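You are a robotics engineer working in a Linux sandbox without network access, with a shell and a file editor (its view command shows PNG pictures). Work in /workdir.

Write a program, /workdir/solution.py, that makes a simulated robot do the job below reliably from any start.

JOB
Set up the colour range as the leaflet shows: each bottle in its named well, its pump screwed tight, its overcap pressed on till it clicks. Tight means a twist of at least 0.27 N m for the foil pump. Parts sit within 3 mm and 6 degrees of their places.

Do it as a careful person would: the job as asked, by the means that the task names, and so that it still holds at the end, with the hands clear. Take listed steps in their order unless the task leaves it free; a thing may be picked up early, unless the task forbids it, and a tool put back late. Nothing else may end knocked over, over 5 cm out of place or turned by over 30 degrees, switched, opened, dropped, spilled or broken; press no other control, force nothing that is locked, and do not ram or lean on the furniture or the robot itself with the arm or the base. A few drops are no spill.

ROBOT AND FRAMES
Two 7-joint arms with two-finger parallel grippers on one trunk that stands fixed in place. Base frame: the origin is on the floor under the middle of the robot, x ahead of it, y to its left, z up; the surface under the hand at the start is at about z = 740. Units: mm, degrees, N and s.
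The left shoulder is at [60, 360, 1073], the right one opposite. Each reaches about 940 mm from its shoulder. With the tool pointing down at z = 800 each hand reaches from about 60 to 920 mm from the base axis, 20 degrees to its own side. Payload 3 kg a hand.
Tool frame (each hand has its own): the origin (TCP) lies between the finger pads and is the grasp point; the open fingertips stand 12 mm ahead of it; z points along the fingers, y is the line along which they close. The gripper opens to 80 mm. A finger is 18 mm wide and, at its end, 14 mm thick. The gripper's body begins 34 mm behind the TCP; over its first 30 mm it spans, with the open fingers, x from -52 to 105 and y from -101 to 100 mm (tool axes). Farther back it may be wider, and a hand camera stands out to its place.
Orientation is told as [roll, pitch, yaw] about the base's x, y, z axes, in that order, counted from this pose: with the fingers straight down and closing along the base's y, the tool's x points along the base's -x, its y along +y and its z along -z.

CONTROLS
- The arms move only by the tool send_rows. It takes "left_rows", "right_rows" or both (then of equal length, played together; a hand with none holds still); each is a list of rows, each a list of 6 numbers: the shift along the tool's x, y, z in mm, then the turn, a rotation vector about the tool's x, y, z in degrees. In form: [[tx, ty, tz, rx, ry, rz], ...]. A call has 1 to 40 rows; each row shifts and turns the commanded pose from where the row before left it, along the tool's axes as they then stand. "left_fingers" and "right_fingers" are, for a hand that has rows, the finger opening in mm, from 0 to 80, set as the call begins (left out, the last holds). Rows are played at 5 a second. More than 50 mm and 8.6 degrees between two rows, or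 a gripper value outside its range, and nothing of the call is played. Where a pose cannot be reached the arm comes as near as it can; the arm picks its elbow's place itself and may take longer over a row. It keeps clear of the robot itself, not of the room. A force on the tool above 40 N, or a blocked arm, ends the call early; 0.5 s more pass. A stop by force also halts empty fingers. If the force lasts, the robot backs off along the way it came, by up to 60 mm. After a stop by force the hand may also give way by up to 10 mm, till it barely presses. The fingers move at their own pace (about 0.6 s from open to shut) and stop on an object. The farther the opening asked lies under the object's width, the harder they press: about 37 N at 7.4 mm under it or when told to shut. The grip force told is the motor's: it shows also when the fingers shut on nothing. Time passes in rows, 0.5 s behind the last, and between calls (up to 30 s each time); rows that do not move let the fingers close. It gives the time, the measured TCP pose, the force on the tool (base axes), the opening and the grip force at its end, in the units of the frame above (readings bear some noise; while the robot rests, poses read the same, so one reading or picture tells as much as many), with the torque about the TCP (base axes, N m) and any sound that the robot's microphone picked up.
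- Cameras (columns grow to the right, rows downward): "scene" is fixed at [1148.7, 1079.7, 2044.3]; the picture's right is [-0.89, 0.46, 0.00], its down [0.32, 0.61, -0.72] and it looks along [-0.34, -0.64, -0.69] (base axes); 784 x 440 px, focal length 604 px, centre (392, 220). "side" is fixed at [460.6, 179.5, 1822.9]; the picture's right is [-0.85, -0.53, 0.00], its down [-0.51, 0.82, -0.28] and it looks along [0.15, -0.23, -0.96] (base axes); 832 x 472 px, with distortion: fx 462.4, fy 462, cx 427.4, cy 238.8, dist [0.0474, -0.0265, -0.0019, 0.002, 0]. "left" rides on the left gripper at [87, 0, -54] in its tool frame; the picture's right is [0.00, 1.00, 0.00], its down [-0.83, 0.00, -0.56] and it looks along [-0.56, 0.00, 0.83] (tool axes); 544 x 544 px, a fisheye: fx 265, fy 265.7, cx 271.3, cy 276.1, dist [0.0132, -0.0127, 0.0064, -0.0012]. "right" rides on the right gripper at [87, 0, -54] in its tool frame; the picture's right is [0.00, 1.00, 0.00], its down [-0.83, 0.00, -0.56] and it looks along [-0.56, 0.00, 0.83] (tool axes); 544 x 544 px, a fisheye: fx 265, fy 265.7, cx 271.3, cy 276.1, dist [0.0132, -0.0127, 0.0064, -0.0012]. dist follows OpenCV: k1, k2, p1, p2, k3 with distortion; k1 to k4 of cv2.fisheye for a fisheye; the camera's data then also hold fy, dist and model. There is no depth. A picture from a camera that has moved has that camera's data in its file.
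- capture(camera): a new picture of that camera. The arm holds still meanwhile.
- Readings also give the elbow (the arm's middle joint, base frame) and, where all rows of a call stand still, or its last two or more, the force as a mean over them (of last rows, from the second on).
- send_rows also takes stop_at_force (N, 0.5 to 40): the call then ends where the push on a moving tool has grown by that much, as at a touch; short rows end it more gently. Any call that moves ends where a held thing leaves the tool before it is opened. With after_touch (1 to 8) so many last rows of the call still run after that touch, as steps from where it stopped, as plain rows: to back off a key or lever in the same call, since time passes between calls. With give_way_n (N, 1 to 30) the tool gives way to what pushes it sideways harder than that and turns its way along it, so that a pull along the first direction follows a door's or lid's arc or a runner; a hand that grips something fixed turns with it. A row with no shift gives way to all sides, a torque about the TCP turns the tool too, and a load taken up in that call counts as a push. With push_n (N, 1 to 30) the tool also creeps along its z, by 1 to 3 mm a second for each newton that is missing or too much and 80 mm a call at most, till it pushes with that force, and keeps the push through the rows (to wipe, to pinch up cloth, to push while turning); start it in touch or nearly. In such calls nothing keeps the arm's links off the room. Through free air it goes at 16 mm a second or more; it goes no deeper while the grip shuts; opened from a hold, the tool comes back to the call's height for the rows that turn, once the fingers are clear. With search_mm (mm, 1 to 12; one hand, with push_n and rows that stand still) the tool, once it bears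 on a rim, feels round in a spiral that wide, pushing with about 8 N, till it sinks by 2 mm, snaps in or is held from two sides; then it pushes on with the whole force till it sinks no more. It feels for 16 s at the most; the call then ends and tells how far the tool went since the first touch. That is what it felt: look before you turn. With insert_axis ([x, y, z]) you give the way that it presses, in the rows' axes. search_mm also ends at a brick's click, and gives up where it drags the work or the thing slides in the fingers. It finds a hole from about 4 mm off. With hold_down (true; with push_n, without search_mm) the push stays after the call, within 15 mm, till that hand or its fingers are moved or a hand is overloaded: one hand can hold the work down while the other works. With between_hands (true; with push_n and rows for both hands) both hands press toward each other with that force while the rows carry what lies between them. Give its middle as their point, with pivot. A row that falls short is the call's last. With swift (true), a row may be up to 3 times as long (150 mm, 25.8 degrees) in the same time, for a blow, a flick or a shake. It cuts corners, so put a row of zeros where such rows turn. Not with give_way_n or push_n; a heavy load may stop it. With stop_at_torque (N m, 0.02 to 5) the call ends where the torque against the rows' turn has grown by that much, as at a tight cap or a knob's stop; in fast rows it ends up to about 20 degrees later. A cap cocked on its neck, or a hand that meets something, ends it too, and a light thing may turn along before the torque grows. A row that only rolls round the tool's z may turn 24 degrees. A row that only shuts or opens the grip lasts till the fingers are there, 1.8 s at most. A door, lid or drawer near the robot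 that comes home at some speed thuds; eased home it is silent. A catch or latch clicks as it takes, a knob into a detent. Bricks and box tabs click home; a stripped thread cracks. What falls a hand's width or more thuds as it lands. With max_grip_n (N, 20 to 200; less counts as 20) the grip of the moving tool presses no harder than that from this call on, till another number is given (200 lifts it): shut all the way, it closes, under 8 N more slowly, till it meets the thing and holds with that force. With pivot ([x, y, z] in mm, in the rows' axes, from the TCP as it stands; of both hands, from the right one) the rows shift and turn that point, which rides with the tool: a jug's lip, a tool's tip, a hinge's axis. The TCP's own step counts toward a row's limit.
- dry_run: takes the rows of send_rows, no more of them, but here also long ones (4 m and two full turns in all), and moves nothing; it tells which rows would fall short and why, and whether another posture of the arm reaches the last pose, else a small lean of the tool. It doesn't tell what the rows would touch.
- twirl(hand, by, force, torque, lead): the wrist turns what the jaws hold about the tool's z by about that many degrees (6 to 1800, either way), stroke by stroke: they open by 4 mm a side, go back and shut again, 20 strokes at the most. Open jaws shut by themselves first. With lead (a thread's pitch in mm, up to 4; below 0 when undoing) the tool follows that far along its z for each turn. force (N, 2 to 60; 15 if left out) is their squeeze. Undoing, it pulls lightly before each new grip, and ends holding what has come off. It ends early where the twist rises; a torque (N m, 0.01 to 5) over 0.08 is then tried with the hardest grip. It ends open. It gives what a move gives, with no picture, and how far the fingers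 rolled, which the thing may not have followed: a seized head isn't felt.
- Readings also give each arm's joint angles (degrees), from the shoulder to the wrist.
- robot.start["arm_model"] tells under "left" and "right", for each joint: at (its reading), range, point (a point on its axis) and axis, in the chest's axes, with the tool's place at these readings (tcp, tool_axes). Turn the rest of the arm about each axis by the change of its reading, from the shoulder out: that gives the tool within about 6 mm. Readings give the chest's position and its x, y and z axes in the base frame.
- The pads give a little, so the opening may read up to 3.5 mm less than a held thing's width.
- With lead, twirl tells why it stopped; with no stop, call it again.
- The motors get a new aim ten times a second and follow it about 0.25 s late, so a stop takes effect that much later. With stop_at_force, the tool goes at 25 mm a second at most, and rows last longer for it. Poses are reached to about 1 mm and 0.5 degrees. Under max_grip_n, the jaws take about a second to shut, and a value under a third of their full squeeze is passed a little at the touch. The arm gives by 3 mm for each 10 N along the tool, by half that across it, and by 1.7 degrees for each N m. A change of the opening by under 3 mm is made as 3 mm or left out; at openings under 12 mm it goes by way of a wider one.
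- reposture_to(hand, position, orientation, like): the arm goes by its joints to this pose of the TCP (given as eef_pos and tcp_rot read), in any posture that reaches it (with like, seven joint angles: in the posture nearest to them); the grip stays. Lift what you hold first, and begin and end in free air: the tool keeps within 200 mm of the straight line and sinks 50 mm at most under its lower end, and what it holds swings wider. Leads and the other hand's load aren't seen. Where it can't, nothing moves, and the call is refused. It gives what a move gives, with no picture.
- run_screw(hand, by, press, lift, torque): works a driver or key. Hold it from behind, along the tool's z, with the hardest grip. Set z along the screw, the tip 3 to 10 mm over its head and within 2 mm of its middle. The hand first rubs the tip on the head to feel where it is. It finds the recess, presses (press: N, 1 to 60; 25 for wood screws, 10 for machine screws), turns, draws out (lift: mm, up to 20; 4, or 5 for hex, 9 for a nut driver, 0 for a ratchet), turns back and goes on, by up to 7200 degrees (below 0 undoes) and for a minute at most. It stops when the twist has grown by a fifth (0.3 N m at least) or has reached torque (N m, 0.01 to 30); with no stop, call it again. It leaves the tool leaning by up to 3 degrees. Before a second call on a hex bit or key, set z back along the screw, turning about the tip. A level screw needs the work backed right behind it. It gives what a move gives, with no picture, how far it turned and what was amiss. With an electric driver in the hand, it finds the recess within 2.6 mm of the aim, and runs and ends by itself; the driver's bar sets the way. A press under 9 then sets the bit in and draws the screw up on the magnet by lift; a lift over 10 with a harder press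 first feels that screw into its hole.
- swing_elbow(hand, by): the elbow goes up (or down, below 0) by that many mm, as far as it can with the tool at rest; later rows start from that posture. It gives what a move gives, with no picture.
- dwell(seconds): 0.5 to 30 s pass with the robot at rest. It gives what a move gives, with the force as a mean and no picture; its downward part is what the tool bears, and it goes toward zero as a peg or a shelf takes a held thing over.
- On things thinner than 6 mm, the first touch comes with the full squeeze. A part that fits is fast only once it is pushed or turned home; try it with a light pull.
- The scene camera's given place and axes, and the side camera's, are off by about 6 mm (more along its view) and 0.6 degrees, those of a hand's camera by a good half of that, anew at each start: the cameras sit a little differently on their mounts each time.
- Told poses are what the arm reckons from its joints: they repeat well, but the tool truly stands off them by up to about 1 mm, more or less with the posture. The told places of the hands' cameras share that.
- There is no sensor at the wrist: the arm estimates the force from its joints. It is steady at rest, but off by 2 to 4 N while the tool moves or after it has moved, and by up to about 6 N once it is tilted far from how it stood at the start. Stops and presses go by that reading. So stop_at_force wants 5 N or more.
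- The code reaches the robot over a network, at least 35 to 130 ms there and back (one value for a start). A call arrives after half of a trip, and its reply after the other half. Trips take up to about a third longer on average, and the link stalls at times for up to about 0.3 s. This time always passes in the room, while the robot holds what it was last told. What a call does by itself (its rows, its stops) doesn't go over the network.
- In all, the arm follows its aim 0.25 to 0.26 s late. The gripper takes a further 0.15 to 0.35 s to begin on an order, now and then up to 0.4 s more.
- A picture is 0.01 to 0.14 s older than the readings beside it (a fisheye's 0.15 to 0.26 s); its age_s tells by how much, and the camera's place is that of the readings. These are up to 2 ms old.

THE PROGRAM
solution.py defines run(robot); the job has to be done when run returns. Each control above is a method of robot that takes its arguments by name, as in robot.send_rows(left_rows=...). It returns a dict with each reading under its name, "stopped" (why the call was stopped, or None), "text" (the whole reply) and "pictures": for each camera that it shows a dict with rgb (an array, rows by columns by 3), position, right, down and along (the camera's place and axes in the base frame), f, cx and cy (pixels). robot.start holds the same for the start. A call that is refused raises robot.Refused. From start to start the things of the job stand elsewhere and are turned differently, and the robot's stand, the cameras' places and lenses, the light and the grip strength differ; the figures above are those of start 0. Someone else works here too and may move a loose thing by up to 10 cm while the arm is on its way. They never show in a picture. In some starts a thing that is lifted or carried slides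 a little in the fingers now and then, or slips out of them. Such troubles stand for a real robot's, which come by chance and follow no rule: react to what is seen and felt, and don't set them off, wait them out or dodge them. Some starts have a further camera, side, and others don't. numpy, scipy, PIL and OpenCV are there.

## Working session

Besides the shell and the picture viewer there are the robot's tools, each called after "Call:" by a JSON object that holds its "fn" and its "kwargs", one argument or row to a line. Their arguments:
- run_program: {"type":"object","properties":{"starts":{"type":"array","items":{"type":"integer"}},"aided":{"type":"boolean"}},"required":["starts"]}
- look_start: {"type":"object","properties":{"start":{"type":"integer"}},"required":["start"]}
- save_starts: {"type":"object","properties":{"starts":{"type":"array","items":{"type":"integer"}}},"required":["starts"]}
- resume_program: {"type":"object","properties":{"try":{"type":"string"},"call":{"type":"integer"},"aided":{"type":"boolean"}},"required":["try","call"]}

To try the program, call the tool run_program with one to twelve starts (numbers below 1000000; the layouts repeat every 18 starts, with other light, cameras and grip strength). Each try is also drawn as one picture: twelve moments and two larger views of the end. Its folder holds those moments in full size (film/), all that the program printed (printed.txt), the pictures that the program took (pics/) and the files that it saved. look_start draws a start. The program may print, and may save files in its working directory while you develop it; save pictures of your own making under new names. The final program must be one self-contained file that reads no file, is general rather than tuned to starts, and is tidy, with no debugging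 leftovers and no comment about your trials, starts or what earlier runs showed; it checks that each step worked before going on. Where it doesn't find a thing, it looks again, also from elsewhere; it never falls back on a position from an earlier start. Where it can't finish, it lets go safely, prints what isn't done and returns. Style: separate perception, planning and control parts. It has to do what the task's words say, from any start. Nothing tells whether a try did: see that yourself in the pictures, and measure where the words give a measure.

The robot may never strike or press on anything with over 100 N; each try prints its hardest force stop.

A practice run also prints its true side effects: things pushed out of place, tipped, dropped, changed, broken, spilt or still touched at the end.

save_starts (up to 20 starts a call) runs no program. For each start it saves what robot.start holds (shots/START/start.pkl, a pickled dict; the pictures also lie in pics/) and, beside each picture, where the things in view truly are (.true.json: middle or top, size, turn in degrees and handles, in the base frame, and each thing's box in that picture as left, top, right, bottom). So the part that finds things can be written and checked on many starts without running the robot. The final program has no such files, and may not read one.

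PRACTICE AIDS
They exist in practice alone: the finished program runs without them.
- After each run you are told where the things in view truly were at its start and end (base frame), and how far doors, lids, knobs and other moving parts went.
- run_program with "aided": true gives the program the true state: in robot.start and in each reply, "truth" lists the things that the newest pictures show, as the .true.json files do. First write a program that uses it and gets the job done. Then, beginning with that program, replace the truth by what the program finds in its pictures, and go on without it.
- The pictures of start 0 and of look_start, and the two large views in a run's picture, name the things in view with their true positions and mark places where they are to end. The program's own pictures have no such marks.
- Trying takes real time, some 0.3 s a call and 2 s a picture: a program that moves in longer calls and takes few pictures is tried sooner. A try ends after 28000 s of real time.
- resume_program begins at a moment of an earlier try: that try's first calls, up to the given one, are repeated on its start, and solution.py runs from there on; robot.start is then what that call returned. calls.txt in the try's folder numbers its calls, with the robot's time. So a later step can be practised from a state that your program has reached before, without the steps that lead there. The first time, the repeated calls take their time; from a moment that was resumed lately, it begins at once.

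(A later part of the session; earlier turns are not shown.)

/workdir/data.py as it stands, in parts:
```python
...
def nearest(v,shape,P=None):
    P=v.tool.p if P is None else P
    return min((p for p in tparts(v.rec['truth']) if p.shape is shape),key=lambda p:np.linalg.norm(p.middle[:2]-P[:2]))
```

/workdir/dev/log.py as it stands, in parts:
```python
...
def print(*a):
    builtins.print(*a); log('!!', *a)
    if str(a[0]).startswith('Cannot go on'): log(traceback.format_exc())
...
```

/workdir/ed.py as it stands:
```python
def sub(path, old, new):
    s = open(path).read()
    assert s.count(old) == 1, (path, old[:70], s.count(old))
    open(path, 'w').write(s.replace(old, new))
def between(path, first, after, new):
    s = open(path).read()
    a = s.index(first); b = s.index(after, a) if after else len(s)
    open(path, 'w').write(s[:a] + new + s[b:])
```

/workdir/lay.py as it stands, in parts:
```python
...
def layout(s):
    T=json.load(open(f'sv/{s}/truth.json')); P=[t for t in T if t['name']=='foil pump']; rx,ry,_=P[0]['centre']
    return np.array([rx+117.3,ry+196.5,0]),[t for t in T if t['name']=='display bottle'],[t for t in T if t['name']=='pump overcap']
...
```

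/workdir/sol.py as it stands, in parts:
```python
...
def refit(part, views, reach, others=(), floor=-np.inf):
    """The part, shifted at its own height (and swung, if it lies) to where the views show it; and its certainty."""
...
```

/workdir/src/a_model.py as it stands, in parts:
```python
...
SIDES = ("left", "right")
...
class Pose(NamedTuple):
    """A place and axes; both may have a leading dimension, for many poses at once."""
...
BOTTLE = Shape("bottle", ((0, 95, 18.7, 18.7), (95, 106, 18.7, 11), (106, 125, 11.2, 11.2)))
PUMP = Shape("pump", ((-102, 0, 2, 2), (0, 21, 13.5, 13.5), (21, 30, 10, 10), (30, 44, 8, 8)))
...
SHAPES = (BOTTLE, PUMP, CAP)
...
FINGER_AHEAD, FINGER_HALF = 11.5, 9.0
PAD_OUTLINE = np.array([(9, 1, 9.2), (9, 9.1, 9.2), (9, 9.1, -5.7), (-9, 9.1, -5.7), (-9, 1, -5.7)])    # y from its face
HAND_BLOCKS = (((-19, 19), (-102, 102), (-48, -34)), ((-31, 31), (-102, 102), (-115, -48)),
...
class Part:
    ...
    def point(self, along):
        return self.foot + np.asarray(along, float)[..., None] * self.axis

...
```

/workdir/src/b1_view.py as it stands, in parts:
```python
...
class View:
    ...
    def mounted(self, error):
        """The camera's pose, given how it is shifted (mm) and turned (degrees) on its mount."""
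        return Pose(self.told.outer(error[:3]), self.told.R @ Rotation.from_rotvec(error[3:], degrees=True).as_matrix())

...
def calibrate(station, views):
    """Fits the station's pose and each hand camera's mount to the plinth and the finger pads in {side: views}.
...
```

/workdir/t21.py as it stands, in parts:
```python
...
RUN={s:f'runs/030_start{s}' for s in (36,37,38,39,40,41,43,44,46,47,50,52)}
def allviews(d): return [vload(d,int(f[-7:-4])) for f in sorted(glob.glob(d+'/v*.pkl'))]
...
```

```bash
cd /workdir; cat src/e3_skills.py src/e4_job.py; cat dev/log.py; ls dev
```

```text
class Skills:
    """What one hand does with one part, each step checked by sight or by feel."""
    STANDOFF = 30.0
    # How far above its seat each part first meets what it goes into or onto.
    ENTRY = {BOTTLE: -WELL_FLOOR, PUMP: BOTTLE.top - PUMP_SEATED - PUMP.bottom, CAP: PUMP.top - CAP_RESTING}
    # Where else to try, in mm from the aim, when a part catches there.
    OFFSETS = np.vstack([np.zeros(3), 2.5 * heading(np.arange(0.0, 360, 90)), 5.0 * heading(np.arange(45.0, 405, 60))])
    SCREW_PUSH, CAP_PUSH, TIGHT_TWIST = 34.0, 32.0, 0.3

    def __init__(self, arms, eyes):
        self.arms, self.eyes = arms, eyes

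    @property
    def world(self):
        return self.arms.world

    def pick(self, transfer):
        """Takes the part in the planned grip, after a look from above and another from close by."""
        part, grip, fit = transfer.part, transfer.grip, transfer.grip.fit
        hand = self.arms.go_above(transfer.pick, fit.opening)
        self.eyes.confirm(part, [self.eyes.view(hand)])
        hand.move(aligned(transfer.pick.pose, grip.held, part).raised(self.STANDOFF))
        self.eyes.confirm(part, [self.eyes.view(hand)], 3.0)
        pose = aligned(transfer.pick.pose, grip.held, part)
        hand.move(pose.raised(self.STANDOFF - 4))
        if hand.sink(pose.p) > 2:
            raise Trouble(f"the fingers met something on their way to the {part}")
        hand.shut(*fit.squeezes)
        if not -3.5 < hand.width - fit.width < 2:
            raise Trouble(f"the fingers did not close well on the {part}")
        held = part.seen_from(hand.pose)
        if abs(grip.held.axis[1]) < 0.5:
            held.foot, held.axis = held.foot * [1, 0, 1], unit(held.axis * [1, 0, 1])
        self.world.loose.remove(part)
        self.world.carried.append(held)
        hand.load = held
        hand.move(hand.aim.raised(20 - part.shape.bottom * (not part.lying)))
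        return hand

    def bring_over(self, hand, goal, height, well=None):
        """Carries the load to that height over its goal, with a look at how it sits in the fingers. Tells the views."""
        relief = self.arms.relief(without=well.parts[1:] if well else [])
        stop = Handling(self.arms.planner, self.world).put(hand.side, hand.load, goal, relief, hand.joints)
        if stop is None:
            raise Trouble(f"the {hand.side} hand cannot put the {hand.load} down as it holds it")
        self.arms.go_above(stop)
        views = [self.eyes.view(hand)]
        self.eyes.check_grip(hand, views)
        hand.move(aligned(stop.pose, hand.load, goal).raised(height))
        return views + [self.eyes.view(hand)]

    def put_down(self, hand, goal):
        """Sets the load down at a free spot."""
        self.bring_over(hand, goal, 15 - goal.shape.bottom * (not goal.lying))
        if hand.sink(aligned(hand.aim, hand.load, goal).p - 4 * UP) > 16:
            raise Trouble(f"something is in the way of the {hand.load}")
        part = self.release(hand)
        part.move_to(goal)
        self.world.loose.append(part)
        self.leave(hand)

    def release(self, hand):
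        """Opens the fingers; tells where the part then is."""
        part = hand.load.carried_by(hand.pose)
        hand.open(max(FITS[part.shape].opening, hand.width + 12))
        self.world.carried.clear()
        return part

    def leave(self, hand):
        hand.move(hand.aim.raised(45))

    def lower(self, hand, seat, offset=0.0):
        """Lowers the load toward its seat till it touches; tells how far above the seat it stays."""
        return hand.sink(aligned(hand.aim, hand.load, seat).p + offset - 3 * UP) - 3

    def insert(self, hand, well):
        """Brings the load down into its seat at the well. It is still held afterwards."""
        shape = hand.load.shape
        short = self.ENTRY[shape] + 9
        views = self.bring_over(hand, well.seat(shape), short + 3, well)
        seen = not well.parts or self.eyes.measure(well, views)
        for offset in self.OFFSETS[:5 if shape is CAP else None]:
            hand.move(aligned(hand.aim, hand.load, well.seat(shape)).shifted(offset).raised(short))
            short = self.lower(hand, well.seat(shape), offset)
            if short < -2.5 and not seen:
                raise well.lose()
            if short < self.ENTRY[shape] - 6:
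                return None if shape is BOTTLE else self.work_in(hand, well, short)
            short += 3
            hand.shift(3 * UP)
        if shape is CAP:
            hand.load.turn_round()
            raise Trouble(f"the overcap does not go over the pump at the {well.name} well, so it must be upside down")
        raise Trouble(f"the {hand.load} does not find its way in at the {well.name} well")

    def work_in(self, hand, well, short):
        """Works a pump or an overcap over the close-fitting rim that it rests on."""
        shape = hand.load.shape
        for radius in (2.2, 3.2, 2.6, 3.6, 2.2, 3.2, 4.0, None):
            if short < 5.5:
                return
            if radius is None:
                raise Trouble(f"the {hand.load} does not go home at the {well.name} well")
            pivot = hand.load.carried_by(hand.aim).foot
            swing = self.arms.planner.swing(hand.side, hand.aim, hand.joints, pivot, self.arms.relief(well.parts), hand.width)
            if hand.rub(pivot, swing, radius) < 1.5:
                hand.shift(3 * UP)
                views = [self.eyes.view(hand)]
                self.eyes.check_grip(hand, views)
                self.eyes.measure(well, views)
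                hand.move(aligned(hand.aim, hand.load, well.seat(shape)).raised(short + 2))
            short = self.lower(hand, well.seat(shape))

    def let_stand(self, hand, well):
        """Lets go of a part that sits in its seat, and looks whether it stays there."""
        seat, part = well.seat(hand.load.shape), self.release(hand)
        part.move_to(seat)
        well.parts.append(part)
        self.leave(hand)
        self.eyes.check_well(well, hand)

    def upright_stop(self, well, height, opening):
        """Where the hand that can best do so stands upright at that height over a well."""
        relief, place = self.arms.relief(well.parts[1:]), well.parts[-1].foot * [1, 1, 0] + height * UP
        stops = [self.arms.planner.upright(hand.side, place, relief, opening, hand.joints) for hand in self.arms.hands.values()]
        stop = min(filter(None, stops), key=lambda stop: stop.cost + 2.5 * (stop.side != self.arms.active), default=None)
        if stop is None:
            raise Trouble(f"no hand can stand upright over the {well.name} well")
        return stop

    def screw(self, well):
        """Screws the pump down stroke by stroke. The push keeps the bottle from turning till the pump is tight."""
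        pump, fit, planner = well.parts[1], FITS[PUMP], self.arms.planner
        stop = planner.wound_back(self.upright_stop(well, pump.foot[2] + fit.height, fit.opening))
        hand, chain = self.arms.go_above(stop, fit.opening), planner.chains[stop.side]
        seen = self.eyes.measure(well, [self.eyes.view(hand)])
        hand.move(Pose(pump.point(fit.height + 20), stop.pose.R))
        for _ in range(6):
            if abs(hand.sink(pump.point(fit.height))) > 2:
                raise Trouble(f"the fingers met something at the {well.name} well")
            hand.shut(*fit.squeezes)
            if not -3.5 < hand.width - fit.width < 2:
                raise Trouble(f"the fingers did not close well on the pump at the {well.name} well") if seen else well.lose()
            self.twist(hand, well, chain.room(hand.joints)[1] - 5)
            hand.open(fit.opening)
            if well.tight:
                return self.leave(hand)
            hand.roll(10 - chain.room(hand.joints)[0], 20)
            hand.move(Pose(pump.point(fit.height + 2), frame(-UP, hand.aim.R[:, 0])))
        raise Trouble(f"the pump at the {well.name} well does not come tight")

    def twist(self, hand, well, stroke):
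        """One stroke with the gripped pump. Once its thread is used up, it is tight if the twist rises far enough."""
        push, lowest, used_up = hand.push + self.SCREW_PUSH, hand.pose.p[2] - 8, well.turned > THREAD_TURN
        if used_up:
            hand.bear_down(well.floor, push, lowest)
            well.tight = "torque" in (hand.roll(40, 5, stop_at_torque=self.TIGHT_TWIST) or "")
            stroke = 80 if well.tight else stroke - 40
        for _ in range(2):
            hand.bear_down(well.floor, push, lowest)
            if not hand.roll(stroke / 2, 8 if well.tight else 15, THREAD_LEAD * (not used_up)):
                well.turned += stroke / 2
        hand.ease()
        hand.move(Pose(well.floor * [1, 1, 0] + (hand.pose.p[2] + 0.5) * UP, frame(-UP, hand.aim.R[:, 0])), Hand.GENTLE)
        bottle, pump = well.parts
        bottle.foot = well.floor.copy()
        pump.foot = bottle.point(max(PUMP_SEATED - THREAD_LEAD * well.turned / 360, PUMP_TIGHT))

    def press(self, well):
        """Presses the overcap with the shut fingers till it clicks."""
        cap = well.parts[-1]
        stop = self.upright_stop(well, cap.foot[2] + CAP.top + FINGER_AHEAD, 0.0)
        hand = self.arms.go_above(stop, 0.0)
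        hand.move(stop.pose.raised(10))
        idle, snaps = hand.push, self.arms.link.snaps
        short = hand.sink(stop.pose.p - 3 * UP)
        if short < 1.2:
            raise well.lose()
        if short > 7:
            raise Trouble(f"the overcap at the {well.name} well stands too high")
        for share in (0.5, 0.75, 1.0):
            if self.arms.link.snaps == snaps:
                hand.bear_down(cap.foot, idle + share * self.CAP_PUSH, stop.pose.p[2] - 6)
        hand.ease()
        well.clicked = self.arms.link.snaps > snaps
        self.leave(hand)
        if not well.clicked:
            raise Trouble(f"the overcap at the {well.name} well did not click")
        cap.foot[2] = well.parts[1].foot[2] + CAP_CLICKED


class Job:
    """The order of the work, and what to do when a step goes wrong."""
    TRIES = 5
    EASY, BLOCKED = 8.0, 9.0    # costs: of a transfer that needs no better one, and of a grip that is too cramped

    def __init__(self, robot):
        self.arms = Arms(robot)
        self.eyes = Eyes(self.arms)
        self.skills = Skills(self.arms, self.eyes)
        self.last_seen = {}

    @property
    def world(self):
        return self.arms.world

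    @property
    def handling(self):
        return Handling(self.arms.planner, self.world)

    def work(self):
        """All bottles first, then all pumps, then all overcaps. Where a step fails, the other wells go first."""
        self.eyes.get_bearings()
        steps = {BOTTLE: self.stand_bottle, PUMP: self.fit_pump, CAP: self.fit_cap}
        tries = Counter()
        while due := [well for well in self.world.wells if well.due and tries[well, well.due] < self.TRIES]:
            well = min(due, key=lambda well: (SHAPES.index(well.due), tries[well, well.due]))
            tries[well, well.due] += 1
            try:
                self.free_hand()
                steps[well.due](well)
            except Trouble as trouble:
                print(f"{trouble}; trying anew")
                if isinstance(trouble, Gone):
                    self.last_seen[trouble.part.shape] = trouble.part.middle

    def free_hand(self):
        """After a step that broke off: the hand lets go of what it only grips, and sets down what it carries."""
        hand = self.arms.hands[self.arms.active]
        if hand.load is not None and not hand.squeezing:
            self.last_seen[hand.load.shape] = self.skills.release(hand).middle
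        hand.ease()
        if hand.load is not None:
            self.arms.rise(hand)
            self.skills.put_down(hand, self.handling.refuge(hand.side, hand.load, hand.pose, hand.joints, self.arms.relief()))
        elif hand.squeezing:
            hand.open(hand.width + 12)

    def loose(self, shape):
        """The loose parts of a shape, after a search for those that are missing."""
        self.eyes.search(shape, self.last_seen.pop(shape, None))
        return self.world.all_loose(shape)

    def final_relief(self, without=None):
        """The table as it will be when the last overcap is fetched."""
        finished = [part for well in self.world.wells for part in well.finished()]
        return Relief(self.world, finished + [cap for cap in self.world.all_loose(CAP) if cap is not without])

    def lay_aside(self, part, goal, shun=(), limit=math.inf):
        """Moves a part to a free spot from which it can be brought to the goal, if there is a way under that cost."""
        now = self.arms.relief(without=[part])
        later = self.final_relief(part) if part.shape is CAP else now
        transfer = self.handling.detour(part, goal, now, later, self.goal_relief(goal), shun)
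        if transfer is None or transfer.cost > limit:
            return False
        self.skills.put_down(self.skills.pick(transfer), transfer.goal)
        return True

    def goal_relief(self, goal):
        return self.arms.relief(without=[part for part in self.world.parts
                                         if part.shape is not BOTTLE and part.distance(goal.foot) < 8])

    def fetch(self, choose, well, shape):
        """Picks up one of the parts that `choose` gives, in a grip in which it can be put into its seat at the well."""
        goal = well.seat(shape)
        for detours in range(3):
            parts = choose()
            if not parts:
                raise Trouble(f"no {shape.name} is found for the {well.name} well")
            reliefs = {part: self.arms.relief(without=[part]) for part in parts}
            best = cheapest(self.handling.transfer(part, [goal], reliefs[part], self.goal_relief(goal)) for part in parts)
            if best and (best.cost < self.EASY or detours):
                break
            part = min(parts, key=lambda part: self.handling.pick_cost(part, reliefs[part]))
            if detours == 2 or not self.lay_aside(part, goal, limit=best.cost - 1 if best else math.inf):
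                break
        if best is None:
            raise Trouble(f"no {shape.name} can be brought to the {well.name} well")
        return self.skills.pick(best)

    def rescue_caps(self, well):
        """Moves the overcaps that would be out of reach once the wells are filled, and the bottles that hinder that."""
        wells = dict(zip(WELL_NAMES, self.world.wells))
        for cap in self.loose(CAP):
            if cap.distance(well.floor) < 200 and self.handling.pick_cost(cap, self.final_relief(cap)) > self.BLOCKED:
                for bottle in sorted(self.world.all_loose(BOTTLE), key=lambda bottle: bottle.distance(cap.middle)) + [None]:
                    if self.lay_aside(cap, wells["blue"].finished()[2]) or not bottle or bottle.distance(cap.middle) > 190:
                        break
                    self.lay_aside(bottle, wells[bottle.colour].seat(BOTTLE), [cap])

    def stand_bottle(self, well):
        self.loose(BOTTLE)
        self.rescue_caps(well)
        hand = self.fetch(lambda: [bottle for bottle in self.loose(BOTTLE) if bottle.colour == well.name], well, BOTTLE)
        self.skills.insert(hand, well)
        self.skills.let_stand(hand, well)

    def next_pumps(self):
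        """A pump that lies about, before those that hang nearest to the plinth."""
        return sorted(self.loose(PUMP), key=lambda pump: (not pump.lying, pump.distance(self.world.station.p)))[:2]

    def fit_pump(self, well):
        if not well.has(PUMP):
            hand = self.fetch(self.next_pumps, well, PUMP)
            self.skills.insert(hand, well)
            self.skills.let_stand(hand, well)
        self.skills.screw(well)

    def oriented_caps(self):
        for cap in self.loose(CAP):
            if not cap.oriented:
                self.eyes.orient(cap)
        return self.world.all_loose(CAP)

    def fit_cap(self, well):
        if not well.has(CAP):
            hand, snaps = self.fetch(self.oriented_caps, well, CAP), self.arms.link.snaps
            self.skills.insert(hand, well)
            self.skills.let_stand(hand, well)
            well.clicked = self.arms.link.snaps > snaps
        if not well.clicked:
            self.skills.press(well)

    def finish(self):
        """Lets go, takes both hands out of the way, and tells what is left undone."""
        if self.world is None:
            print("Not done: nothing was set up.")
            return
        for _ in range(3):
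            try:
                self.free_hand()
                for side in SIDES:
                    self.arms.park(side)
                break
            except Trouble as trouble:
                print(trouble)
        lacks = {BOTTLE: "no bottle", PUMP: "no tight pump", CAP: "no clicked overcap"}
        undone = [f"the {well.name} well has {lacks[well.due]}" for well in self.world.wells if well.due]
        print(f"Not done: {'; '.join(undone)}." if undone else "The colour range is set up.")


def run(robot):
    job = Job(robot)
    try:
        job.work()
    except Exception as trouble:    # whatever stops the work, the hands still have to let go safely
        print(f"Cannot go on: {trouble}")
    job.finish()


# ---------------- development aids (not part of the final file)
import pickle, json, time, traceback, builtins, functools
from PIL import Image
np.set_printoptions(precision=1, suppress=True, linewidth=220)
def log(*a):
    with open('log.txt', 'a') as f: f.write(' '.join(str(x) for x in a) + '\n')
DEV = {'n': 0, 'calls': 0, 'truth': None, 'stack': []}
SH = {'display bottle': BOTTLE, 'foil pump': PUMP, 'pump overcap': CAP}
def r1(x): return np.round(np.asarray(x, float), 1).tolist()
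def near_truth(point, shape=None, T=None):
    T = [t for t in (T or DEV['truth'] or []) if t['name'] in SH and shape in (None, SH[t['name']])]
    return min(T, key=lambda t: np.linalg.norm(np.array(t['centre']) - point), default=None)
def centre(part): return part.point((part.shape.top + part.shape.bottom) / 2 - 7 * (part.shape is PUMP))
def versus(part):
    t = near_truth(centre(part), part.shape)
    return '' if t is None else f"true-err {r1(centre(part) - t['centre'])} tilt {t['tilt']} yaw {t['yaw']}"
_call = Link.call
def _logged(self, control, **kw):
    r = _call(self, control, **kw); DEV['calls'] += 1
    DEV['truth'] = r.get('truth') or DEV['truth']
    side = kw.get('hand') or ('left' if 'left_rows' in kw else 'right' if 'right_rows' in kw else None)
    known = ('time', 'left_', 'right_', 'chest', 'left j', 'right j')
    extra = [x[:150] for x in r['text'].split('\n') if x and not x.startswith(known + ('stops so far',))]
    if side:
        opts = {k.split('_')[-1]: v for k, v in kw.items() if not k.endswith('rows') and k not in ('hand', 'position', 'orientation', 'like')}
        hand = DEV['job'].arms.hands[side]; more = ''
        if hand.load is not None: more = versus(hand.load.carried_by(hand.pose))
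        elif 'screw' in DEV['stack'] and DEV['truth']:
            p, b = near_truth(hand.pose.p - 55 * UP, PUMP), near_truth(hand.pose.p - 65 * UP, BOTTLE)
            if p and b: more = f"pump {p['centre']} bottle {b['centre'][:2]} yaw {b['yaw']} tilt {b['tilt']} rel {(b['yaw'] - p['yaw']) % 360}"
        log('  ', DEV['calls'], side[0], control if control != 'send_rows' else len(kw[side + '_rows']), opts or '', 't', r['time'], 'p', r[side + '_eef_pos'], 'r', np.array(r[side + '_tcp_rot']).round(), 'q7', round(r[side + '_joint angles'][6]),
            'F', r[side + '_ft_force'], 'Tz', r[side + '_torque'][2], 'w', r[side + '_width'], 'g', r[side + '_grip_force'], more, extra or '')
    elif extra: log('  ', DEV['calls'], control, extra)
    return r
Link.call = _logged
def _saved(self):
    if DEV['n'] >= DEV.get('budget', 230): raise KeyError('picture budget spent')
    self.rest(); r = self.link.robot.capture(camera=self.side); p = r['pictures'][self.side]; DEV['n'] += 1; DEV['calls'] += 1
    DEV['truth'] = r.get('truth') or DEV['truth']; job = DEV['job']
    rec = {k: v for k, v in p.items() if k != 'rgb'}
    rec.update(side=self.side, tool=tuple(self.pose), width=self.width, truth=DEV['truth'], mounts=job.eyes.mounts, station=job.world and tuple(job.world.station),
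               load=self.load and (self.load.shape.name, self.load.foot, self.load.axis), tag=tuple(DEV['stack']), call=DEV['calls'],
               parts=job.world and [(q.shape.name, q.foot.copy(), q.axis.copy(), q.colour) for q in job.world.parts])
    pickle.dump(rec, open(f"v{DEV['n']:03d}.pkl", 'wb')); Image.fromarray(p['rgb']).save(f"v{DEV['n']:03d}.png")
    log('   pic', DEV['n'], self.side)
    return p
Hand.picture = _saved
_can = Hand.can_follow
def _can_logged(self, path, last):
    ok = _can(self, path, last); DEV['calls'] += 1
    if not ok: log('   dry run falls short', self.side, r1(last.p))
    return ok
Hand.can_follow = _can_logged
def brief(x):
    if isinstance(x, Part): return f"{x}@{r1(x.middle)}ax{np.round(x.axis, 2).tolist()}"
    if isinstance(x, Transfer):
        g = x.grip.held; return f"T({brief(x.part)} -> {r1(x.goal.middle)} {x.pick.side} phi {np.degrees(np.arctan2(g.axis[0], -g.axis[2])) if abs(g.axis[1]) < .5 else 999:.0f} cost {x.cost:.1f})"
    if isinstance(x, Well): return x.name
    if isinstance(x, Shape): return x.name
    if isinstance(x, Exception): return repr(x)
    return ''
def traced(cls, *names):
    for name in names:
        def wrap(f, name=name):
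            @functools.wraps(f)
            def g(self, *a, **k):
                log('>' * (len(DEV['stack']) + 1), name, *filter(None, map(brief, a))); DEV['stack'].append(name)
                try: return f(self, *a, **k)
                finally: DEV['stack'].pop()
            return g
        setattr(cls, name, wrap(getattr(cls, name)))
traced(Job, 'stand_bottle', 'fit_pump', 'fit_cap', 'lay_aside')
traced(Skills, 'pick', 'put_down', 'insert', 'work_in', 'let_stand', 'screw', 'press')
traced(Eyes, 'survey', 'orient')
traced(Handling, 'refuge')
_stack = refit_stack
def refit_stack(well, views, others, floor):
    s, q = _stack(well, views, others, floor); b = well.parts[0]
    log('   stack', well.name, len(well.parts), 'moved', r1(s[:2]), 'q %.2f' % q, versus(replace(b, foot=b.foot + s))); return s, q
_held = refit_held
def refit_held(held, views):
    h, g = _held(held, views); tool = views[-1].tool
    log('   held', held.shape.name, 'gain %.2f' % g, 'moved', r1(centre(h) - centre(held)), 'swung %.1f' % angle_between(h.axis, held.axis), 'before', versus(held.carried_by(tool)), 'after', versus(h.carried_by(tool))[:28]); return h, g
_fit = Eyes.fit
def _fit_logged(self, part, views, reach):
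    f, q = _fit(self, part, views, reach); log('   refit', brief(f), 'moved', r1(f.middle - part.middle), 'q %.2f' % q, versus(f)); return f, q
Eyes.fit = _fit_logged
_find = find_parts
def find_parts(world, shape, lying, views, area, most):
    found = _find(world, shape, lying, views, area, most + 2); log('   find', shape.name, lying, len(views), [(r1(p.middle[:2]), round(float(q), 2)) for p, q in found]); return found[:most]
_open = foot_is_open
def foot_is_open(cap, views):
    v = _open(cap, views); t = near_truth(cap.middle, CAP)
    log('   vote %.2f' % v, len(views), '' if t is None else 'truth says %+d' % -np.sign(heading(t['yaw']) @ cap.axis)); return v
def print(*a):
    builtins.print(*a); log('!!', *a)
    if str(a[0]).startswith('Cannot go on'): log(traceback.format_exc())
_elbow = Planner.elbow_up
def _elbow_logged(self, side, pose, now):
    q = _elbow(self, side, pose, now)
    if q is not None: log('   elbow_up', side, np.degrees(now).round(), '->', np.degrees(q).round())
    return q
Planner.elbow_up = _elbow_logged
_leaf = locate_leaflet
def locate_leaflet(station, views):
    l = _leaf(station, views); log('   station', r1(station.p), 'leaflet', l and (r1(station.inner(l.p)), r1(bearing(l.R[:, 0])))); return l
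_above = Arms.go_above
def _above_logged(self, stop, opening=None):
    h = _above(self, stop, opening); log('   above', h.side, 'q', np.degrees(h.joints).round(), 'elbow', h._reading('elbow'), 'cost %.1f' % stop.cost); return h
Arms.go_above = _above_logged
_init = Job.__init__
def _init_logged(self, robot): DEV['job'] = self; DEV['truth'] = robot.start.get('truth'); _init(self, robot)
Job.__init__ = _init_logged
_run = run
def run(robot):
    t0 = time.time()
    try: _run(robot)
    except Exception: log(traceback.format_exc()); builtins.print('crashed', traceback.format_exc()[-300:])
    log('end; real', round(time.time() - t0), 'pics', DEV['n'], 'calls', DEV['calls'])
ins.py
log.py
prof.py
survey.py
tq.py
tr.py
```

```bash
cd /workdir; cat t21.py; echo ------; cat t22.py; echo ------; cat t24.py; echo -----; cat t20.py; echo ----; cat data.py; ls runs | head -80 | tr '\n' ' '
```

```text
from t20 import *
from lay import layout
import os
RUN={s:f'runs/030_start{s}' for s in (36,37,38,39,40,41,43,44,46,47,50,52)}
def allviews(d): return [vload(d,int(f[-7:-4])) for f in sorted(glob.glob(d+'/v*.pkl'))]
if __name__=='__main__':
  np.set_printoptions(precision=2)
  for s in map(int,sys.argv[1:]):
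    V=allviews(RUN[s]); last=V[-1]; st=Pose(*last.rec['station']); O=layout(s%18)[0]
    print(s,'station err',st.p-O-[0,0,775],'yaw %.2f'%bearing(st.R[:,0]))
    near={k:[v for v in V[:20] if v.side==k][:5] for k in SIDES}
    def close(v):
        c=st.outer(WELLS); px=v.project(c); return v.sees(px).sum()>=2 and np.linalg.norm(c-v.pose.p,axis=1).min()<230 and sum(n=='bottle' and abs(f[2]-758)<2 and a[2]>.9 for n,f,a,_ in v.rec['parts'])<3
    more={k:[v for v in V[20:] if v.side==k and close(v)][:8] for k in SIDES}
    st2,m2,mis=calibrate(st,{k:near[k]+more[k] for k in SIDES})
    print('   with close: station err',st2.p-O-[0,0,775],[len(more[k]) for k in SIDES],np.array(mis))
    for k in SIDES: print('  ',k,last.rec['mounts'][k],'->',m2[k])
------
from t21 import *
s=int(sys.argv[1]); V=allviews(RUN[s]); last=V[-1]; st=Pose(*last.rec['station']); ims=[]
pts,dark=plinth_edges()
for v in [v for v in V[:20] if v.side==sys.argv[2]][:5]:
    v.pose=v.mounted(last.rec['mounts'][v.side])
    found,normal,seen=find_steps(v,v.pose,st.outer(pts),dark@st.R.T,2); px=v.project(st.outer(pts)); r=dot(px-found,normal)
    lo=np.maximum(px.min(0)-12,0).astype(int); hi=(px.max(0)+12).astype(int); k=560/ (hi-lo).max()
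    im=np.zeros((560,560,3),np.uint8); c=cv2.resize(v.rgb[lo[1]:hi[1],lo[0]:hi[0]],None,fx=k,fy=k,interpolation=cv2.INTER_CUBIC)[:560,:560]; im[:c.shape[0],:c.shape[1]]=c
    for p,n,e,ok in zip(px,normal,r,seen):
        a=(p-lo+.5)*k; cv2.line(im,tuple(a.astype(int).tolist()),tuple((a-n*e*10).astype(int).tolist()),(255,0,0) if ok else (0,0,255),1)
    ims.append(im)
sheet(ims,3)
------
from t21 import *
import sol
np.set_printoptions(precision=2)
D=pickle.load(open('v/pads.pkl','rb'))
# fit the outline's numbers
def outline_of(x): return np.array([(9,1,x[0]),(9,x[1],x[0]),(9,x[1],x[2]),(-9,x[3],x[4]),(-9,1,x[4])])
x=np.array([9.2,9.1,-5.7,9.1,-5.7])
for it in range(3):
    sol.PAD_OUTLINE=outline_of(x); S=[find_steps(t,t.pose,pad_edges(t.w),5) for t in D]; n=len(S[0][0])
    def res(y):
        out=[]
        for t,(f,nn,ok) in zip(D,S):
            e0=pad_edges(t.w); k=[int(np.linalg.norm(b-a)/.6) for a,b in itertools.pairwise(outline_of(x))]
            P=np.vstack([a+np.linspace(.1,.9,c)[:,None]*(b-a) for sg in (1,-1) for (a,b),c in zip(itertools.pairwise((outline_of(y)+[0,t.w/2,0])*[1,sg,1]),k)])
            out.append(dot(t.project(P)-f,nn)[ok])
        return np.concatenate(out)
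    r=least_squares(res,x,loss='soft_l1'); x=r.x; print(x,np.std(r.fun),len(r.fun),n*len(D))
-----
from data import *
import sys
def vload(d,n):
    f=f'{d}/v{n:03d}.pkl'; r=pickle.load(open(f,'rb')); r['rgb']=np.array(Image.open(f[:-4]+'.png'))
    load=r['load'] and Part({s.name:s for s in SHAPES}[r['load'][0]],r['load'][1],r['load'][2])
    v=View(r,Pose(*r['tool']),r['width'],load); v.pose=v.mounted(r['mounts'][r['side']]); v.rec=r; v.tag=r['tag']; v.side=r['side']; v.load=load; return v
def believed(v): return [Part({s.name:s for s in SHAPES}[n],f,a,c) for n,f,a,c in v.rec['parts']]
if __name__=='__main__':
    d='runs/030_start46'; ims=[]
    for n,shape,half in ((104,CAP,30),(105,CAP,30),(37,BOTTLE,80),(38,BOTTLE,80)):
        v=vload(d,n); t=nearest(v,shape); print(v.rec['mounts'][v.side]); ims.append(overlay(v,t,half,400,3 if half<50 else 6))
    v=vload(d,106); t=v.loads[0]; ims.append(overlay(v,t,30)); 
    v=vload(d,107); t=nearest(v,PUMP); ims.append(overlay(v,t,45)); 
    ims.append(cv2.resize(vload(d,105).rgb,(400,400))); ims.append(cv2.resize(vload(d,38).rgb,(400,400)))
    sheet(ims,4)
----
from sol import *
import pickle,glob,time
from PIL import Image
np.set_printoptions(precision=1,suppress=True,linewidth=200)
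SH={'display bottle':BOTTLE,'foil pump':PUMP,'pump overcap':CAP}
def truth_parts(T):
    out=[];nb=0
    for t in T:
        shape=SH.get(t['name'])
        if shape is None: continue
        c=np.array(t['centre'],float)+[0,0,.5]; axis=UP.copy() if t['tilt']<45 else -heading(t['yaw']) if shape is CAP else heading(90.*round(t['yaw']/90)%180*-1+90+(t['yaw']+45)%90-45)
        out.append(Part(shape,c-axis*(-36 if shape is PUMP else shape.top/2),axis))
        if shape is BOTTLE: out[-1].colour=WELL_NAMES[nb%5]; nb+=1
    return out
def loadview(f,mounts=None):
    r=pickle.load(open(f,'rb')); r['rgb']=np.array(Image.open(f[:-4]+'.png')); v=View(r,Pose(*r['tool']),r['width'])
    v.pose=v.mounted((mounts or r['mounts'])[r['side']]); v.rec=r; v.tag=r['tag']; v.side=r['side']; return v
def load(d):
    cal=pickle.load(open(d+'/cal.pkl','rb')); V=[loadview(f,cal['mounts']) for f in sorted(glob.glob(d+'/v*.pkl'))]
    return World(Pose(*cal['station'])),V,truth_parts(cal['truth'])
def crop(v,P,half=26,n=130,up=None):
    """virtual pinhole view looking at P; half-width in mm at P"""
    z=unit(P-v.pose.p); R=frame(z,np.cross(z,UP if up is None else up)); g=np.linspace(-half,half,n)
    X,Y=np.meshgrid(g,g); pts=P+X[...,None]*R[:,0]+Y[...,None]*R[:,1]
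    uv=v.project(pts).astype(np.float32); return cv2.remap(v.rgb,uv,None,cv2.INTER_CUBIC)
def sheet(ims,cols,f='v/a.png'):
    ims=list(ims)+[ims[0]*0]*(-len(ims)%cols)
    Image.fromarray(np.vstack([np.hstack(ims[i:i+cols]) for i in range(0,len(ims),cols)]).astype(np.uint8)).save(f)
RUNS=sorted(glob.glob('runs/019_start*'))
def overlay(v,part,half=80,n=400,spacing=3,gain=1.5,centre=None,up=None):
    P=part.middle if centre is None else centre
    z=unit(P-v.pose.p); R=frame(z,np.cross(z,UP if up is None else up)); im=crop(v,P,half,n,up).astype(float); im=np.clip((im-np.median(im))*gain+110,0,255).astype(np.uint8)
    pts,_,w=contour(part,v.pose.p,spacing); w=w[None]; q=(pts-v.pose.p)@R; q=q[:,:2]/q[:,2:]*np.linalg.norm(P-v.pose.p)
    for (x,y),k in zip((q+half)/(2*half)*(n-1),w[0]):
        if k>0.05: cv2.circle(im,(int(round(x)),int(round(y))),1,(255,0,0) if k>0.7 else (0,255,0),-1)
    return im
def tparts(T):
    """true parts; axis from tilt/yaw only for upright or lying ones"""
    out=[]
    for t in T:
        shape=SH.get(t['name'])
        if shape is None: continue
        c=np.array(t['centre'],float); z=t['foot_top_z']
        if t['tilt']<20:
            foot=np.array([c[0],c[1],c[2]+{BOTTLE:-62,PUMP:36,CAP:-14}[shape]]); p=Part(shape,foot)
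        else: p=truth_parts([t])[0]
        p.t=t; out.append(p)
    return out
def views(d,nums): return [loadview(f'{d}/v{n:03d}.pkl') for n in nums]
def nearest(v,shape,P=None):
    P=v.tool.p if P is None else P
    return min((p for p in tparts(v.rec['truth']) if p.shape is shape),key=lambda p:np.linalg.norm(p.middle[:2]-P[:2]))
002_start0 003_start0 003_start1 003_start2 003_start3 003_start4 003_start5 003_start6 003_start7 003_start8 004_start10 004_start11 004_start12 004_start13 004_start14 004_start15 004_start16 004_start17 004_start9 005_start12 005_start7 006_start7 007_start12 008_start7 009_start7 010_start7 011_start7 012_start7 013_start7 014_start7 015_start7 016_start7 017_start7 018_start0 019_start18 019_start19 019_start20 019_start21 019_start22 019_start23 019_start24 019_start25 019_start26 020_start7 021_start4 022_start7 023_start7 024_start7 025_start7 026_start7 027_start7 028_start0 028_start4 028_start7 029_start7 030_start36 030_start37 030_start38 030_start39 030_start40 030_start41 030_start43 030_start44 030_start46 030_start47 030_start50 030_start52 
```

```bash
cd /workdir; python - <<'E'
from ed import *
sub('src/a_model.py',"[(9, 1, 9.2), (9, 9.1, 9.2), (9, 9.1, -5.7), (-9, 9.1, -5.7), (-9, 1, -5.7)]","[(9, 1, 9.1), (9, 9.2, 9.1), (9, 9.2, -5), (-9, 8.6, -5.5), (-9, 1, -5.5)]")
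E
python build.py dev/log.py
cat > t25.py <<'E'
from t21 import *
np.set_printoptions(precision=2)
for s in map(int,sys.argv[1:]):
    V=allviews(RUN[s]); last=V[-1]; st=Pose(*last.rec['station']); O=layout(s%18)[0]
    near={k:[v for v in V[:20] if v.side==k][:5] for k in ('right','left')}
    t0=time.time(); st2,m2,mis=calibrate(st,near)
    print(s,'station err old',st.p-O-[0,0,775],'new',st2.p-O-[0,0,775],'mis %.2f %.2f'%(np.median(mis),max(mis)),'%.1fs'%(time.time()-t0))
    for k in SIDES:
        errs={0:[],1:[]}
        for v in V[20:]:
            if v.side!=k or v.load is not None or not v.tag or v.tag[-1]!='pick': continue
            for shape in SHAPES:
                try: t=nearest(v,shape)
                except ValueError: continue
                if np.linalg.norm(t.point(shape.top*(.9 if shape is BOTTLE else .5))-v.tool.p)>60 or t.colour=='clear': continue
                for i,m in enumerate((last.rec['mounts'][k],m2[k])):
                    v.pose=v.mounted(m); f,q=refit(t,[v],4.0,(),t.foot[2] if shape is PUMP and not t.lying else -1e9)
                    errs[i].append(np.r_[v.tool.R.T@(f.middle-t.middle),q])
        print('  ',k,last.rec['mounts'][k],'->',m2[k])
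        if errs[0]: print('      n',len(errs[0]),'old',np.median(errs[0],0),np.median(np.abs(errs[0]),0)[:3],'new',np.median(errs[1],0),np.median(np.abs(errs[1]),0)[:3])
E
(python t25.py 36 37 38 39 40 41 > v/o1.txt &  python t25.py 43 44 46 47 50 52 > v/o2.txt; wait); cat v/o1.txt v/o2.txt
```

```text
2303 lines
36 station err old [0.31 0.13 0.  ] new [0.31 0.08 0.  ] mis 0.23 0.29 3.7s
   left [ 2.15 -0.3   6.33 -0.19 -0.06  0.24] -> [ 1.36  0.08  6.48 -0.11  0.08  0.22]
      n 10 old [0.02 0.59 0.02 0.36] [0.21 0.59 0.04] new [-0.18  0.05  0.02  0.36] [0.34 0.22 0.13]
   right [-1.57  5.52 -2.56 -0.29  0.27 -0.1 ] -> [-2.35  5.61 -2.72 -0.28  0.41 -0.13]
      n 10 old [0.22 0.23 0.   0.3 ] [0.3  0.28 0.  ] new [-0.   -0.33  0.    0.3 ] [0.39 0.39 0.  ]
37 station err old [0.31 0.48 0.  ] new [0.47 0.45 0.  ] mis 0.24 0.30 1.6s
   left [ 1.68 -1.86 -0.57 -0.27  0.28 -0.05] -> [ 0.91 -1.95  0.44 -0.28  0.42  0.02]
      n 8 old [ 1.46 -0.13 -0.45  0.38] [1.68 0.82 0.65] new [ 1.42 -0.76 -0.34  0.36] [1.7  0.99 0.58]
   right [ 0.39  1.23 -0.67 -0.13  0.02 -0.01] -> [ 0.53  1.83 -0.68 -0.05 -0.02  0.04]
      n 16 old [0.97 0.   0.   0.27] [1.   0.28 0.  ] new [0.44 0.09 0.   0.28] [0.45 0.29 0.  ]
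38 station err old [ 0.35 -1.03  0.  ] new [ 0.33 -1.02  0.  ] mis 0.25 0.41 2.3s
   left [-3.27 -0.97 -2.95  0.09 -0.13 -0.31] -> [-3.11 -0.49 -3.65  0.15 -0.15 -0.35]
      n 6 old [-0.92 -0.41  0.25  0.45] [0.92 0.51 0.28] new [-1.31 -0.23  0.45  0.43] [1.31 0.3  0.45]
   right [ 0.11  5.83  4.39 -0.11 -0.27  0.04] -> [ 0.27  5.82  4.55 -0.1  -0.29  0.03]
      n 8 old [-0.12 -0.44  0.    0.25] [0.13 0.44 0.  ] new [-0.16 -0.25  0.    0.25] [0.16 0.25 0.  ]
39 station err old [ 0.81 -0.28  0.  ] new [ 0.85 -0.37  0.  ] mis 0.29 0.40 1.8s
   left [ 0.3  -0.35 -1.26 -0.02  0.07 -0.01] -> [ 0.57 -0.27 -1.43 -0.02  0.04 -0.11]
      n 1 old [-0.23 -0.51 -0.    0.3 ] [0.23 0.51 0.  ] new [-0.55  0.06  0.    0.3 ] [0.55 0.06 0.  ]
   right [-4.25 -1.87  0.18 -0.49  0.5  -0.32] -> [-3.85 -1.83  0.01 -0.49  0.43 -0.44]
      n 2 old [ 0.31 -0.06 -0.    0.28] [0.31 0.11 0.  ] new [ 0.29  0.04 -0.    0.28] [0.29 0.04 0.  ]
40 station err old [ 0.39 -0.15  0.  ] new [ 0.33 -0.26  0.  ] mis 0.26 0.39 3.6s
   left [-0.97  2.81  1.81 -0.24  0.36  0.03] -> [-0.68  2.78  1.46 -0.24  0.3  -0.08]
      n 7 old [-0.64 -0.05 -0.    0.35] [0.64 0.11 0.08] new [-0.47 -0.06 -0.    0.34] [0.47 0.17 0.05]
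   right [-0.62  3.88  4.04 -0.18 -0.07 -0.09] -> [-0.81  4.15  3.23 -0.13 -0.05 -0.16]
      n 16 old [-0.   -0.31 -0.    0.28] [0.25 0.4  0.  ] new [-0.27 -0.61 -0.    0.28] [0.3  0.61 0.  ]
41 station err old [ 0.99 -0.49  0.  ] new [ 0.79 -0.43  0.  ] mis 0.31 0.44 1.5s
   left [-1.65  3.21  6.52  0.14 -0.04  0.39] -> [-1.97  2.53  6.4   0.04  0.01  0.44]
      n 2 old [-1.1  -0.4  -0.    0.38] [1.1 0.4 0. ] new [-0.67 -0.49 -0.    0.39] [0.67 0.49 0.  ]
   right [ 2.54  2.33  6.44  0.03  0.11 -0.11] -> [ 2.41  1.02  6.62 -0.18  0.13  0.04]
43 station err old [ 0.32 -0.3   0.  ] new [ 0.36 -0.36  0.  ] mis 0.28 0.35 4.4s
   left [ 5.67 -3.3  -4.74  0.01  0.11  0.06] -> [ 4.61 -2.53 -5.69  0.15  0.3  -0.1 ]
   right [ 0.09 -1.5  -2.83  0.14  0.02  0.05] -> [-0.71 -1.42 -3.27  0.13  0.16 -0.14]
44 station err old [ 0.43 -0.35  0.  ] new [ 0.4 -0.4  0. ] mis 0.21 0.33 2.4s
   left [-0.88 -0.72 -1.9  -0.22  0.35 -0.02] -> [-0.35 -1.54 -2.04 -0.36  0.26 -0.16]
      n 1 old [-0.2  -0.61 -0.05  0.44] [0.2  0.61 0.05] new [ 0.28 -0.28  0.07  0.44] [0.28 0.28 0.07]
   right [-1.35  3.36 -5.79 -0.36 -0.37  0.44] -> [-0.98  3.35 -5.34 -0.36 -0.44  0.23]
46 station err old [-0.04 -0.94  0.  ] new [-0.15 -1.19  0.  ] mis 0.37 0.47 2.2s
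   left [-2.04  3.66  1.72 -0.02 -0.03  0.18] -> [-3.33  1.62  1.95 -0.36  0.2  -0.23]
      n 8 old [-2.3   0.07 -0.    0.37] [2.3  0.19 0.14] new [-0.9  -0.35  0.19  0.4 ] [0.98 0.35 0.23]
   right [-1.23  0.84 -7.74 -0.12  0.29 -0.01] -> [-1.06  1.81 -7.24  0.06  0.25 -0.37]
      n 13 old [ 1.   -0.21  0.    0.27] [1.   0.34 0.  ] new [0.55 0.05 0.   0.26] [0.61 0.22 0.  ]
47 station err old [0.11 0.11 0.  ] new [0.15 0.05 0.  ] mis 0.24 0.29 2.8s
   left [-0.53  7.82  0.85 -0.46 -0.04  0.03] -> [-0.94  7.99  0.99 -0.43  0.03 -0.1 ]
      n 4 old [0.27 0.07 0.   0.36] [0.59 0.17 0.  ] new [ 0.21 -0.14  0.    0.36] [0.61 0.14 0.  ]
   right [-1.47  0.09 -3.93  0.01 -0.04 -0.23] -> [-2.05  0.28 -4.08  0.04  0.06 -0.38]
50 station err old [ 0.05 -0.3   0.  ] new [ 0.28 -0.69  0.  ] mis 0.27 0.55 4.0s
   left [ 3.11  2.04 -8.02 -0.09 -0.13  0.3 ] -> [ 2.26  1.11 -7.27 -0.27 -0.01  0.09]
      n 12 old [-0.11 -0.07 -0.    0.34] [0.67 0.27 0.  ] new [ 0.75 -0.46 -0.    0.33] [0.82 0.55 0.04]
   right [-2.82  4.05 -9.38 -0.2   0.52  0.42] -> [-2.66  5.23 -9.24 -0.05  0.49  0.05]
      n 12 old [ 1.43 -0.24  0.    0.28] [1.43 0.24 0.  ] new [0.7  0.04 0.   0.29] [0.7  0.19 0.  ]
52 station err old [0.97 0.04 0.  ] new [ 0.88 -0.04  0.  ] mis 0.24 0.33 1.3s
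   left [-2.02  2.82 -6.69  0.12  0.28 -0.17] -> [-2.2   1.85 -6.66 -0.03  0.3  -0.27]
      n 10 old [-0.86  0.03 -0.    0.35] [0.99 0.26 0.16] new [-0.03 -0.08 -0.    0.33] [0.29 0.25 0.12]
   right [-1.67  1.92 -0.97  0.2  -0.06 -0.15] -> [-1.93  1.62 -1.15  0.16 -0.02 -0.2 ]
      n 13 old [-0.27  0.15  0.    0.26] [0.62 0.39 0.  ] new [0.   0.   0.   0.26] [0.22 0.25 0.  ]
```

```bash
cd /workdir/runs; grep -nE "^>|!!|vote|falls" 030_start47/log.txt | cut -c1-170 | head -60
```

```text
1:> survey
73:> stand_bottle black
74:>> pick T(black bottle@[676.8, 139.7, 812.5]ax[0.0, 0.0, 1.0] -> [604.5, 98.6, 820.5] left phi 0 cost 0.1)
87:>> insert black
97:>> let_stand black
102:> stand_bottle white
103:>> pick T(white bottle@[487.9, -53.6, 812.5]ax[0.0, 0.0, 1.0] -> [604.4, 34.6, 820.5] left phi 0 cost 0.1)
117:>> insert white
128:>> let_stand white
133:> stand_bottle blue
134:>> lay_aside blue bottle@[458.2, 471.4, 758.7]ax[-0.01, -1.0, 0.0] bottle@[604.4, -29.4, 820.5]ax[0.0, 0.0, 1.0]
135:>>> pick T(blue bottle@[458.2, 471.4, 758.7]ax[-0.01, -1.0, 0.0] -> [459.4, -19.3, 768.7] left phi -105 cost 8.2)
148:>>> put_down bottle@[459.4, -19.3, 768.7]ax[-0.71, 0.71, 0.0]
159:>> pick T(blue bottle@[459.4, -19.3, 768.7]ax[-0.71, 0.71, 0.0] -> [604.4, -29.4, 820.5] right phi -45 cost 1.7)
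173:!! the fingers did not close well on the blue bottle; trying anew
175:> stand_bottle amber
176:>> pick T(amber bottle@[690.6, 360.7, 812.5]ax[0.0, 0.0, 1.0] -> [604.4, -93.4, 820.5] left phi 0 cost 0.3)
191:>> insert amber
194:!! the amber bottle slipped out of the left hand; trying anew
196:!! Cannot go on: 'NoneType' object has no attribute 'shape'
210:!! Not done: the black well has no tight pump; the white well has no tight pump; the blue well has no bottle; the amber well has no bottle; the clear well has no bott
```

```bash
cd /workdir/runs; grep -nE "^>|!!|vote|falls" 030_start50/log.txt | cut -c1-170 | sed -n '/fit_cap/,$p' | head -90
```

```text
873:> fit_cap black
874:>> orient overcap@[683.9, 319.5, 761.5]ax[-0.17, -0.99, 0.0]
890:   vote 0.40 2 truth says +1
891:>> orient overcap@[411.0, 310.1, 761.5]ax[1.0, -0.07, 0.0]
906:   vote -0.06 2 truth says +1
918:   vote -0.06 4 truth says +1
931:   vote -0.04 6 truth says +1
943:   vote -0.04 8 truth says +1
944:>> orient overcap@[433.7, 86.6, 761.5]ax[1.0, 0.02, 0.0]
956:   vote -0.31 2 truth says -1
957:>> orient overcap@[424.5, 406.5, 761.5]ax[0.87, -0.49, 0.0]
970:   vote 0.00 2 truth says +1
982:   vote 0.07 4 truth says +1
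994:   vote 0.11 6 truth says +1
995:>> orient overcap@[610.6, 340.2, 761.5]ax[0.0, 1.0, 0.0]
1007:   vote 0.23 2 truth says +1
1008:>> pick T(overcap@[683.4, 319.0, 761.5]ax[-0.17, -0.99, 0.0] -> [604.8, 98.2, 902.0] left phi -45 cost 1.6)
1021:>> insert black
1034:>>> work_in black
1035:>> let_stand black
1040:>> press black
1053:> fit_cap white
1054:>> pick T(overcap@[411.3, 308.6, 761.5]ax[-1.0, 0.07, -0.0] -> [604.6, 34.2, 902.0] right phi -45 cost 1.7)
1067:>> insert white
1079:>>> work_in white
1148:!! the overcap does not go home at the white well; trying anew
1150:> refuge overcap@[2.7, -0.0, 11.8]ax[-0.71, 0.0, -0.7]
1151:> put_down overcap@[490.0, 160.6, 761.5]ax[-0.71, 0.71, 0.0]
1165:> fit_cap blue
1166:>> pick T(overcap@[490.0, 160.6, 761.5]ax[-0.71, 0.71, 0.0] -> [604.4, -29.8, 902.0] right phi -45 cost 1.6)
1179:>> insert blue
1191:>>> work_in blue
1258:!! the overcap does not go home at the blue well; trying anew
1260:> refuge overcap@[-0.9, -0.0, 6.9]ax[-0.7, 0.0, -0.72]
1261:> put_down overcap@[490.0, 160.6, 761.5]ax[-0.71, 0.71, 0.0]
1273:> fit_cap amber
1274:>> pick T(overcap@[490.0, 160.6, 761.5]ax[-0.71, 0.71, 0.0] -> [604.1, -93.8, 902.0] right phi -45 cost 1.6)
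1287:>> insert amber
1316:!! the overcap does not go over the pump at the amber well, so it must be upside down; trying anew
1318:> refuge overcap@[-0.7, 0.0, 7.4]ax[0.7, 0.0, 0.71]
1319:> put_down overcap@[430.2, 220.8, 761.5]ax[0.71, -0.71, 0.0]
1330:> fit_cap clear
1331:>> pick T(overcap@[424.7, 406.5, 761.5]ax[0.87, -0.5, 0.0] -> [603.9, -157.8, 902.0] left phi -45 cost 1.6)
1345:>> insert clear
1357:>>> work_in clear
1358:>> let_stand clear
1363:>> press clear
1378:> fit_cap white
1379:>> pick T(overcap@[430.2, 220.8, 761.5]ax[0.71, -0.71, 0.0] -> [606.8, 33.1, 902.0] right phi -45 cost 2.3)
1392:>> insert white
1404:>>> work_in white
1405:>> let_stand white
1421:>> press white
1433:> fit_cap blue
1434:>> pick T(overcap@[436.1, 85.7, 761.5]ax[-1.0, -0.02, -0.0] -> [604.8, -32.2, 902.0] right phi -45 cost 3.1)
1446:>> insert blue
1457:>>> work_in blue
1458:>> let_stand blue
1463:>> press blue
1475:> fit_cap amber
1476:>> pick T(overcap@[609.7, 340.7, 761.5]ax[0.0, 1.0, 0.0] -> [606.0, -94.7, 902.0] left phi 60 cost 5.1)
1489:>> insert amber
1500:>>> work_in amber
1501:>> let_stand amber
1506:>> press amber
1522:!! The colour range is set up.
```

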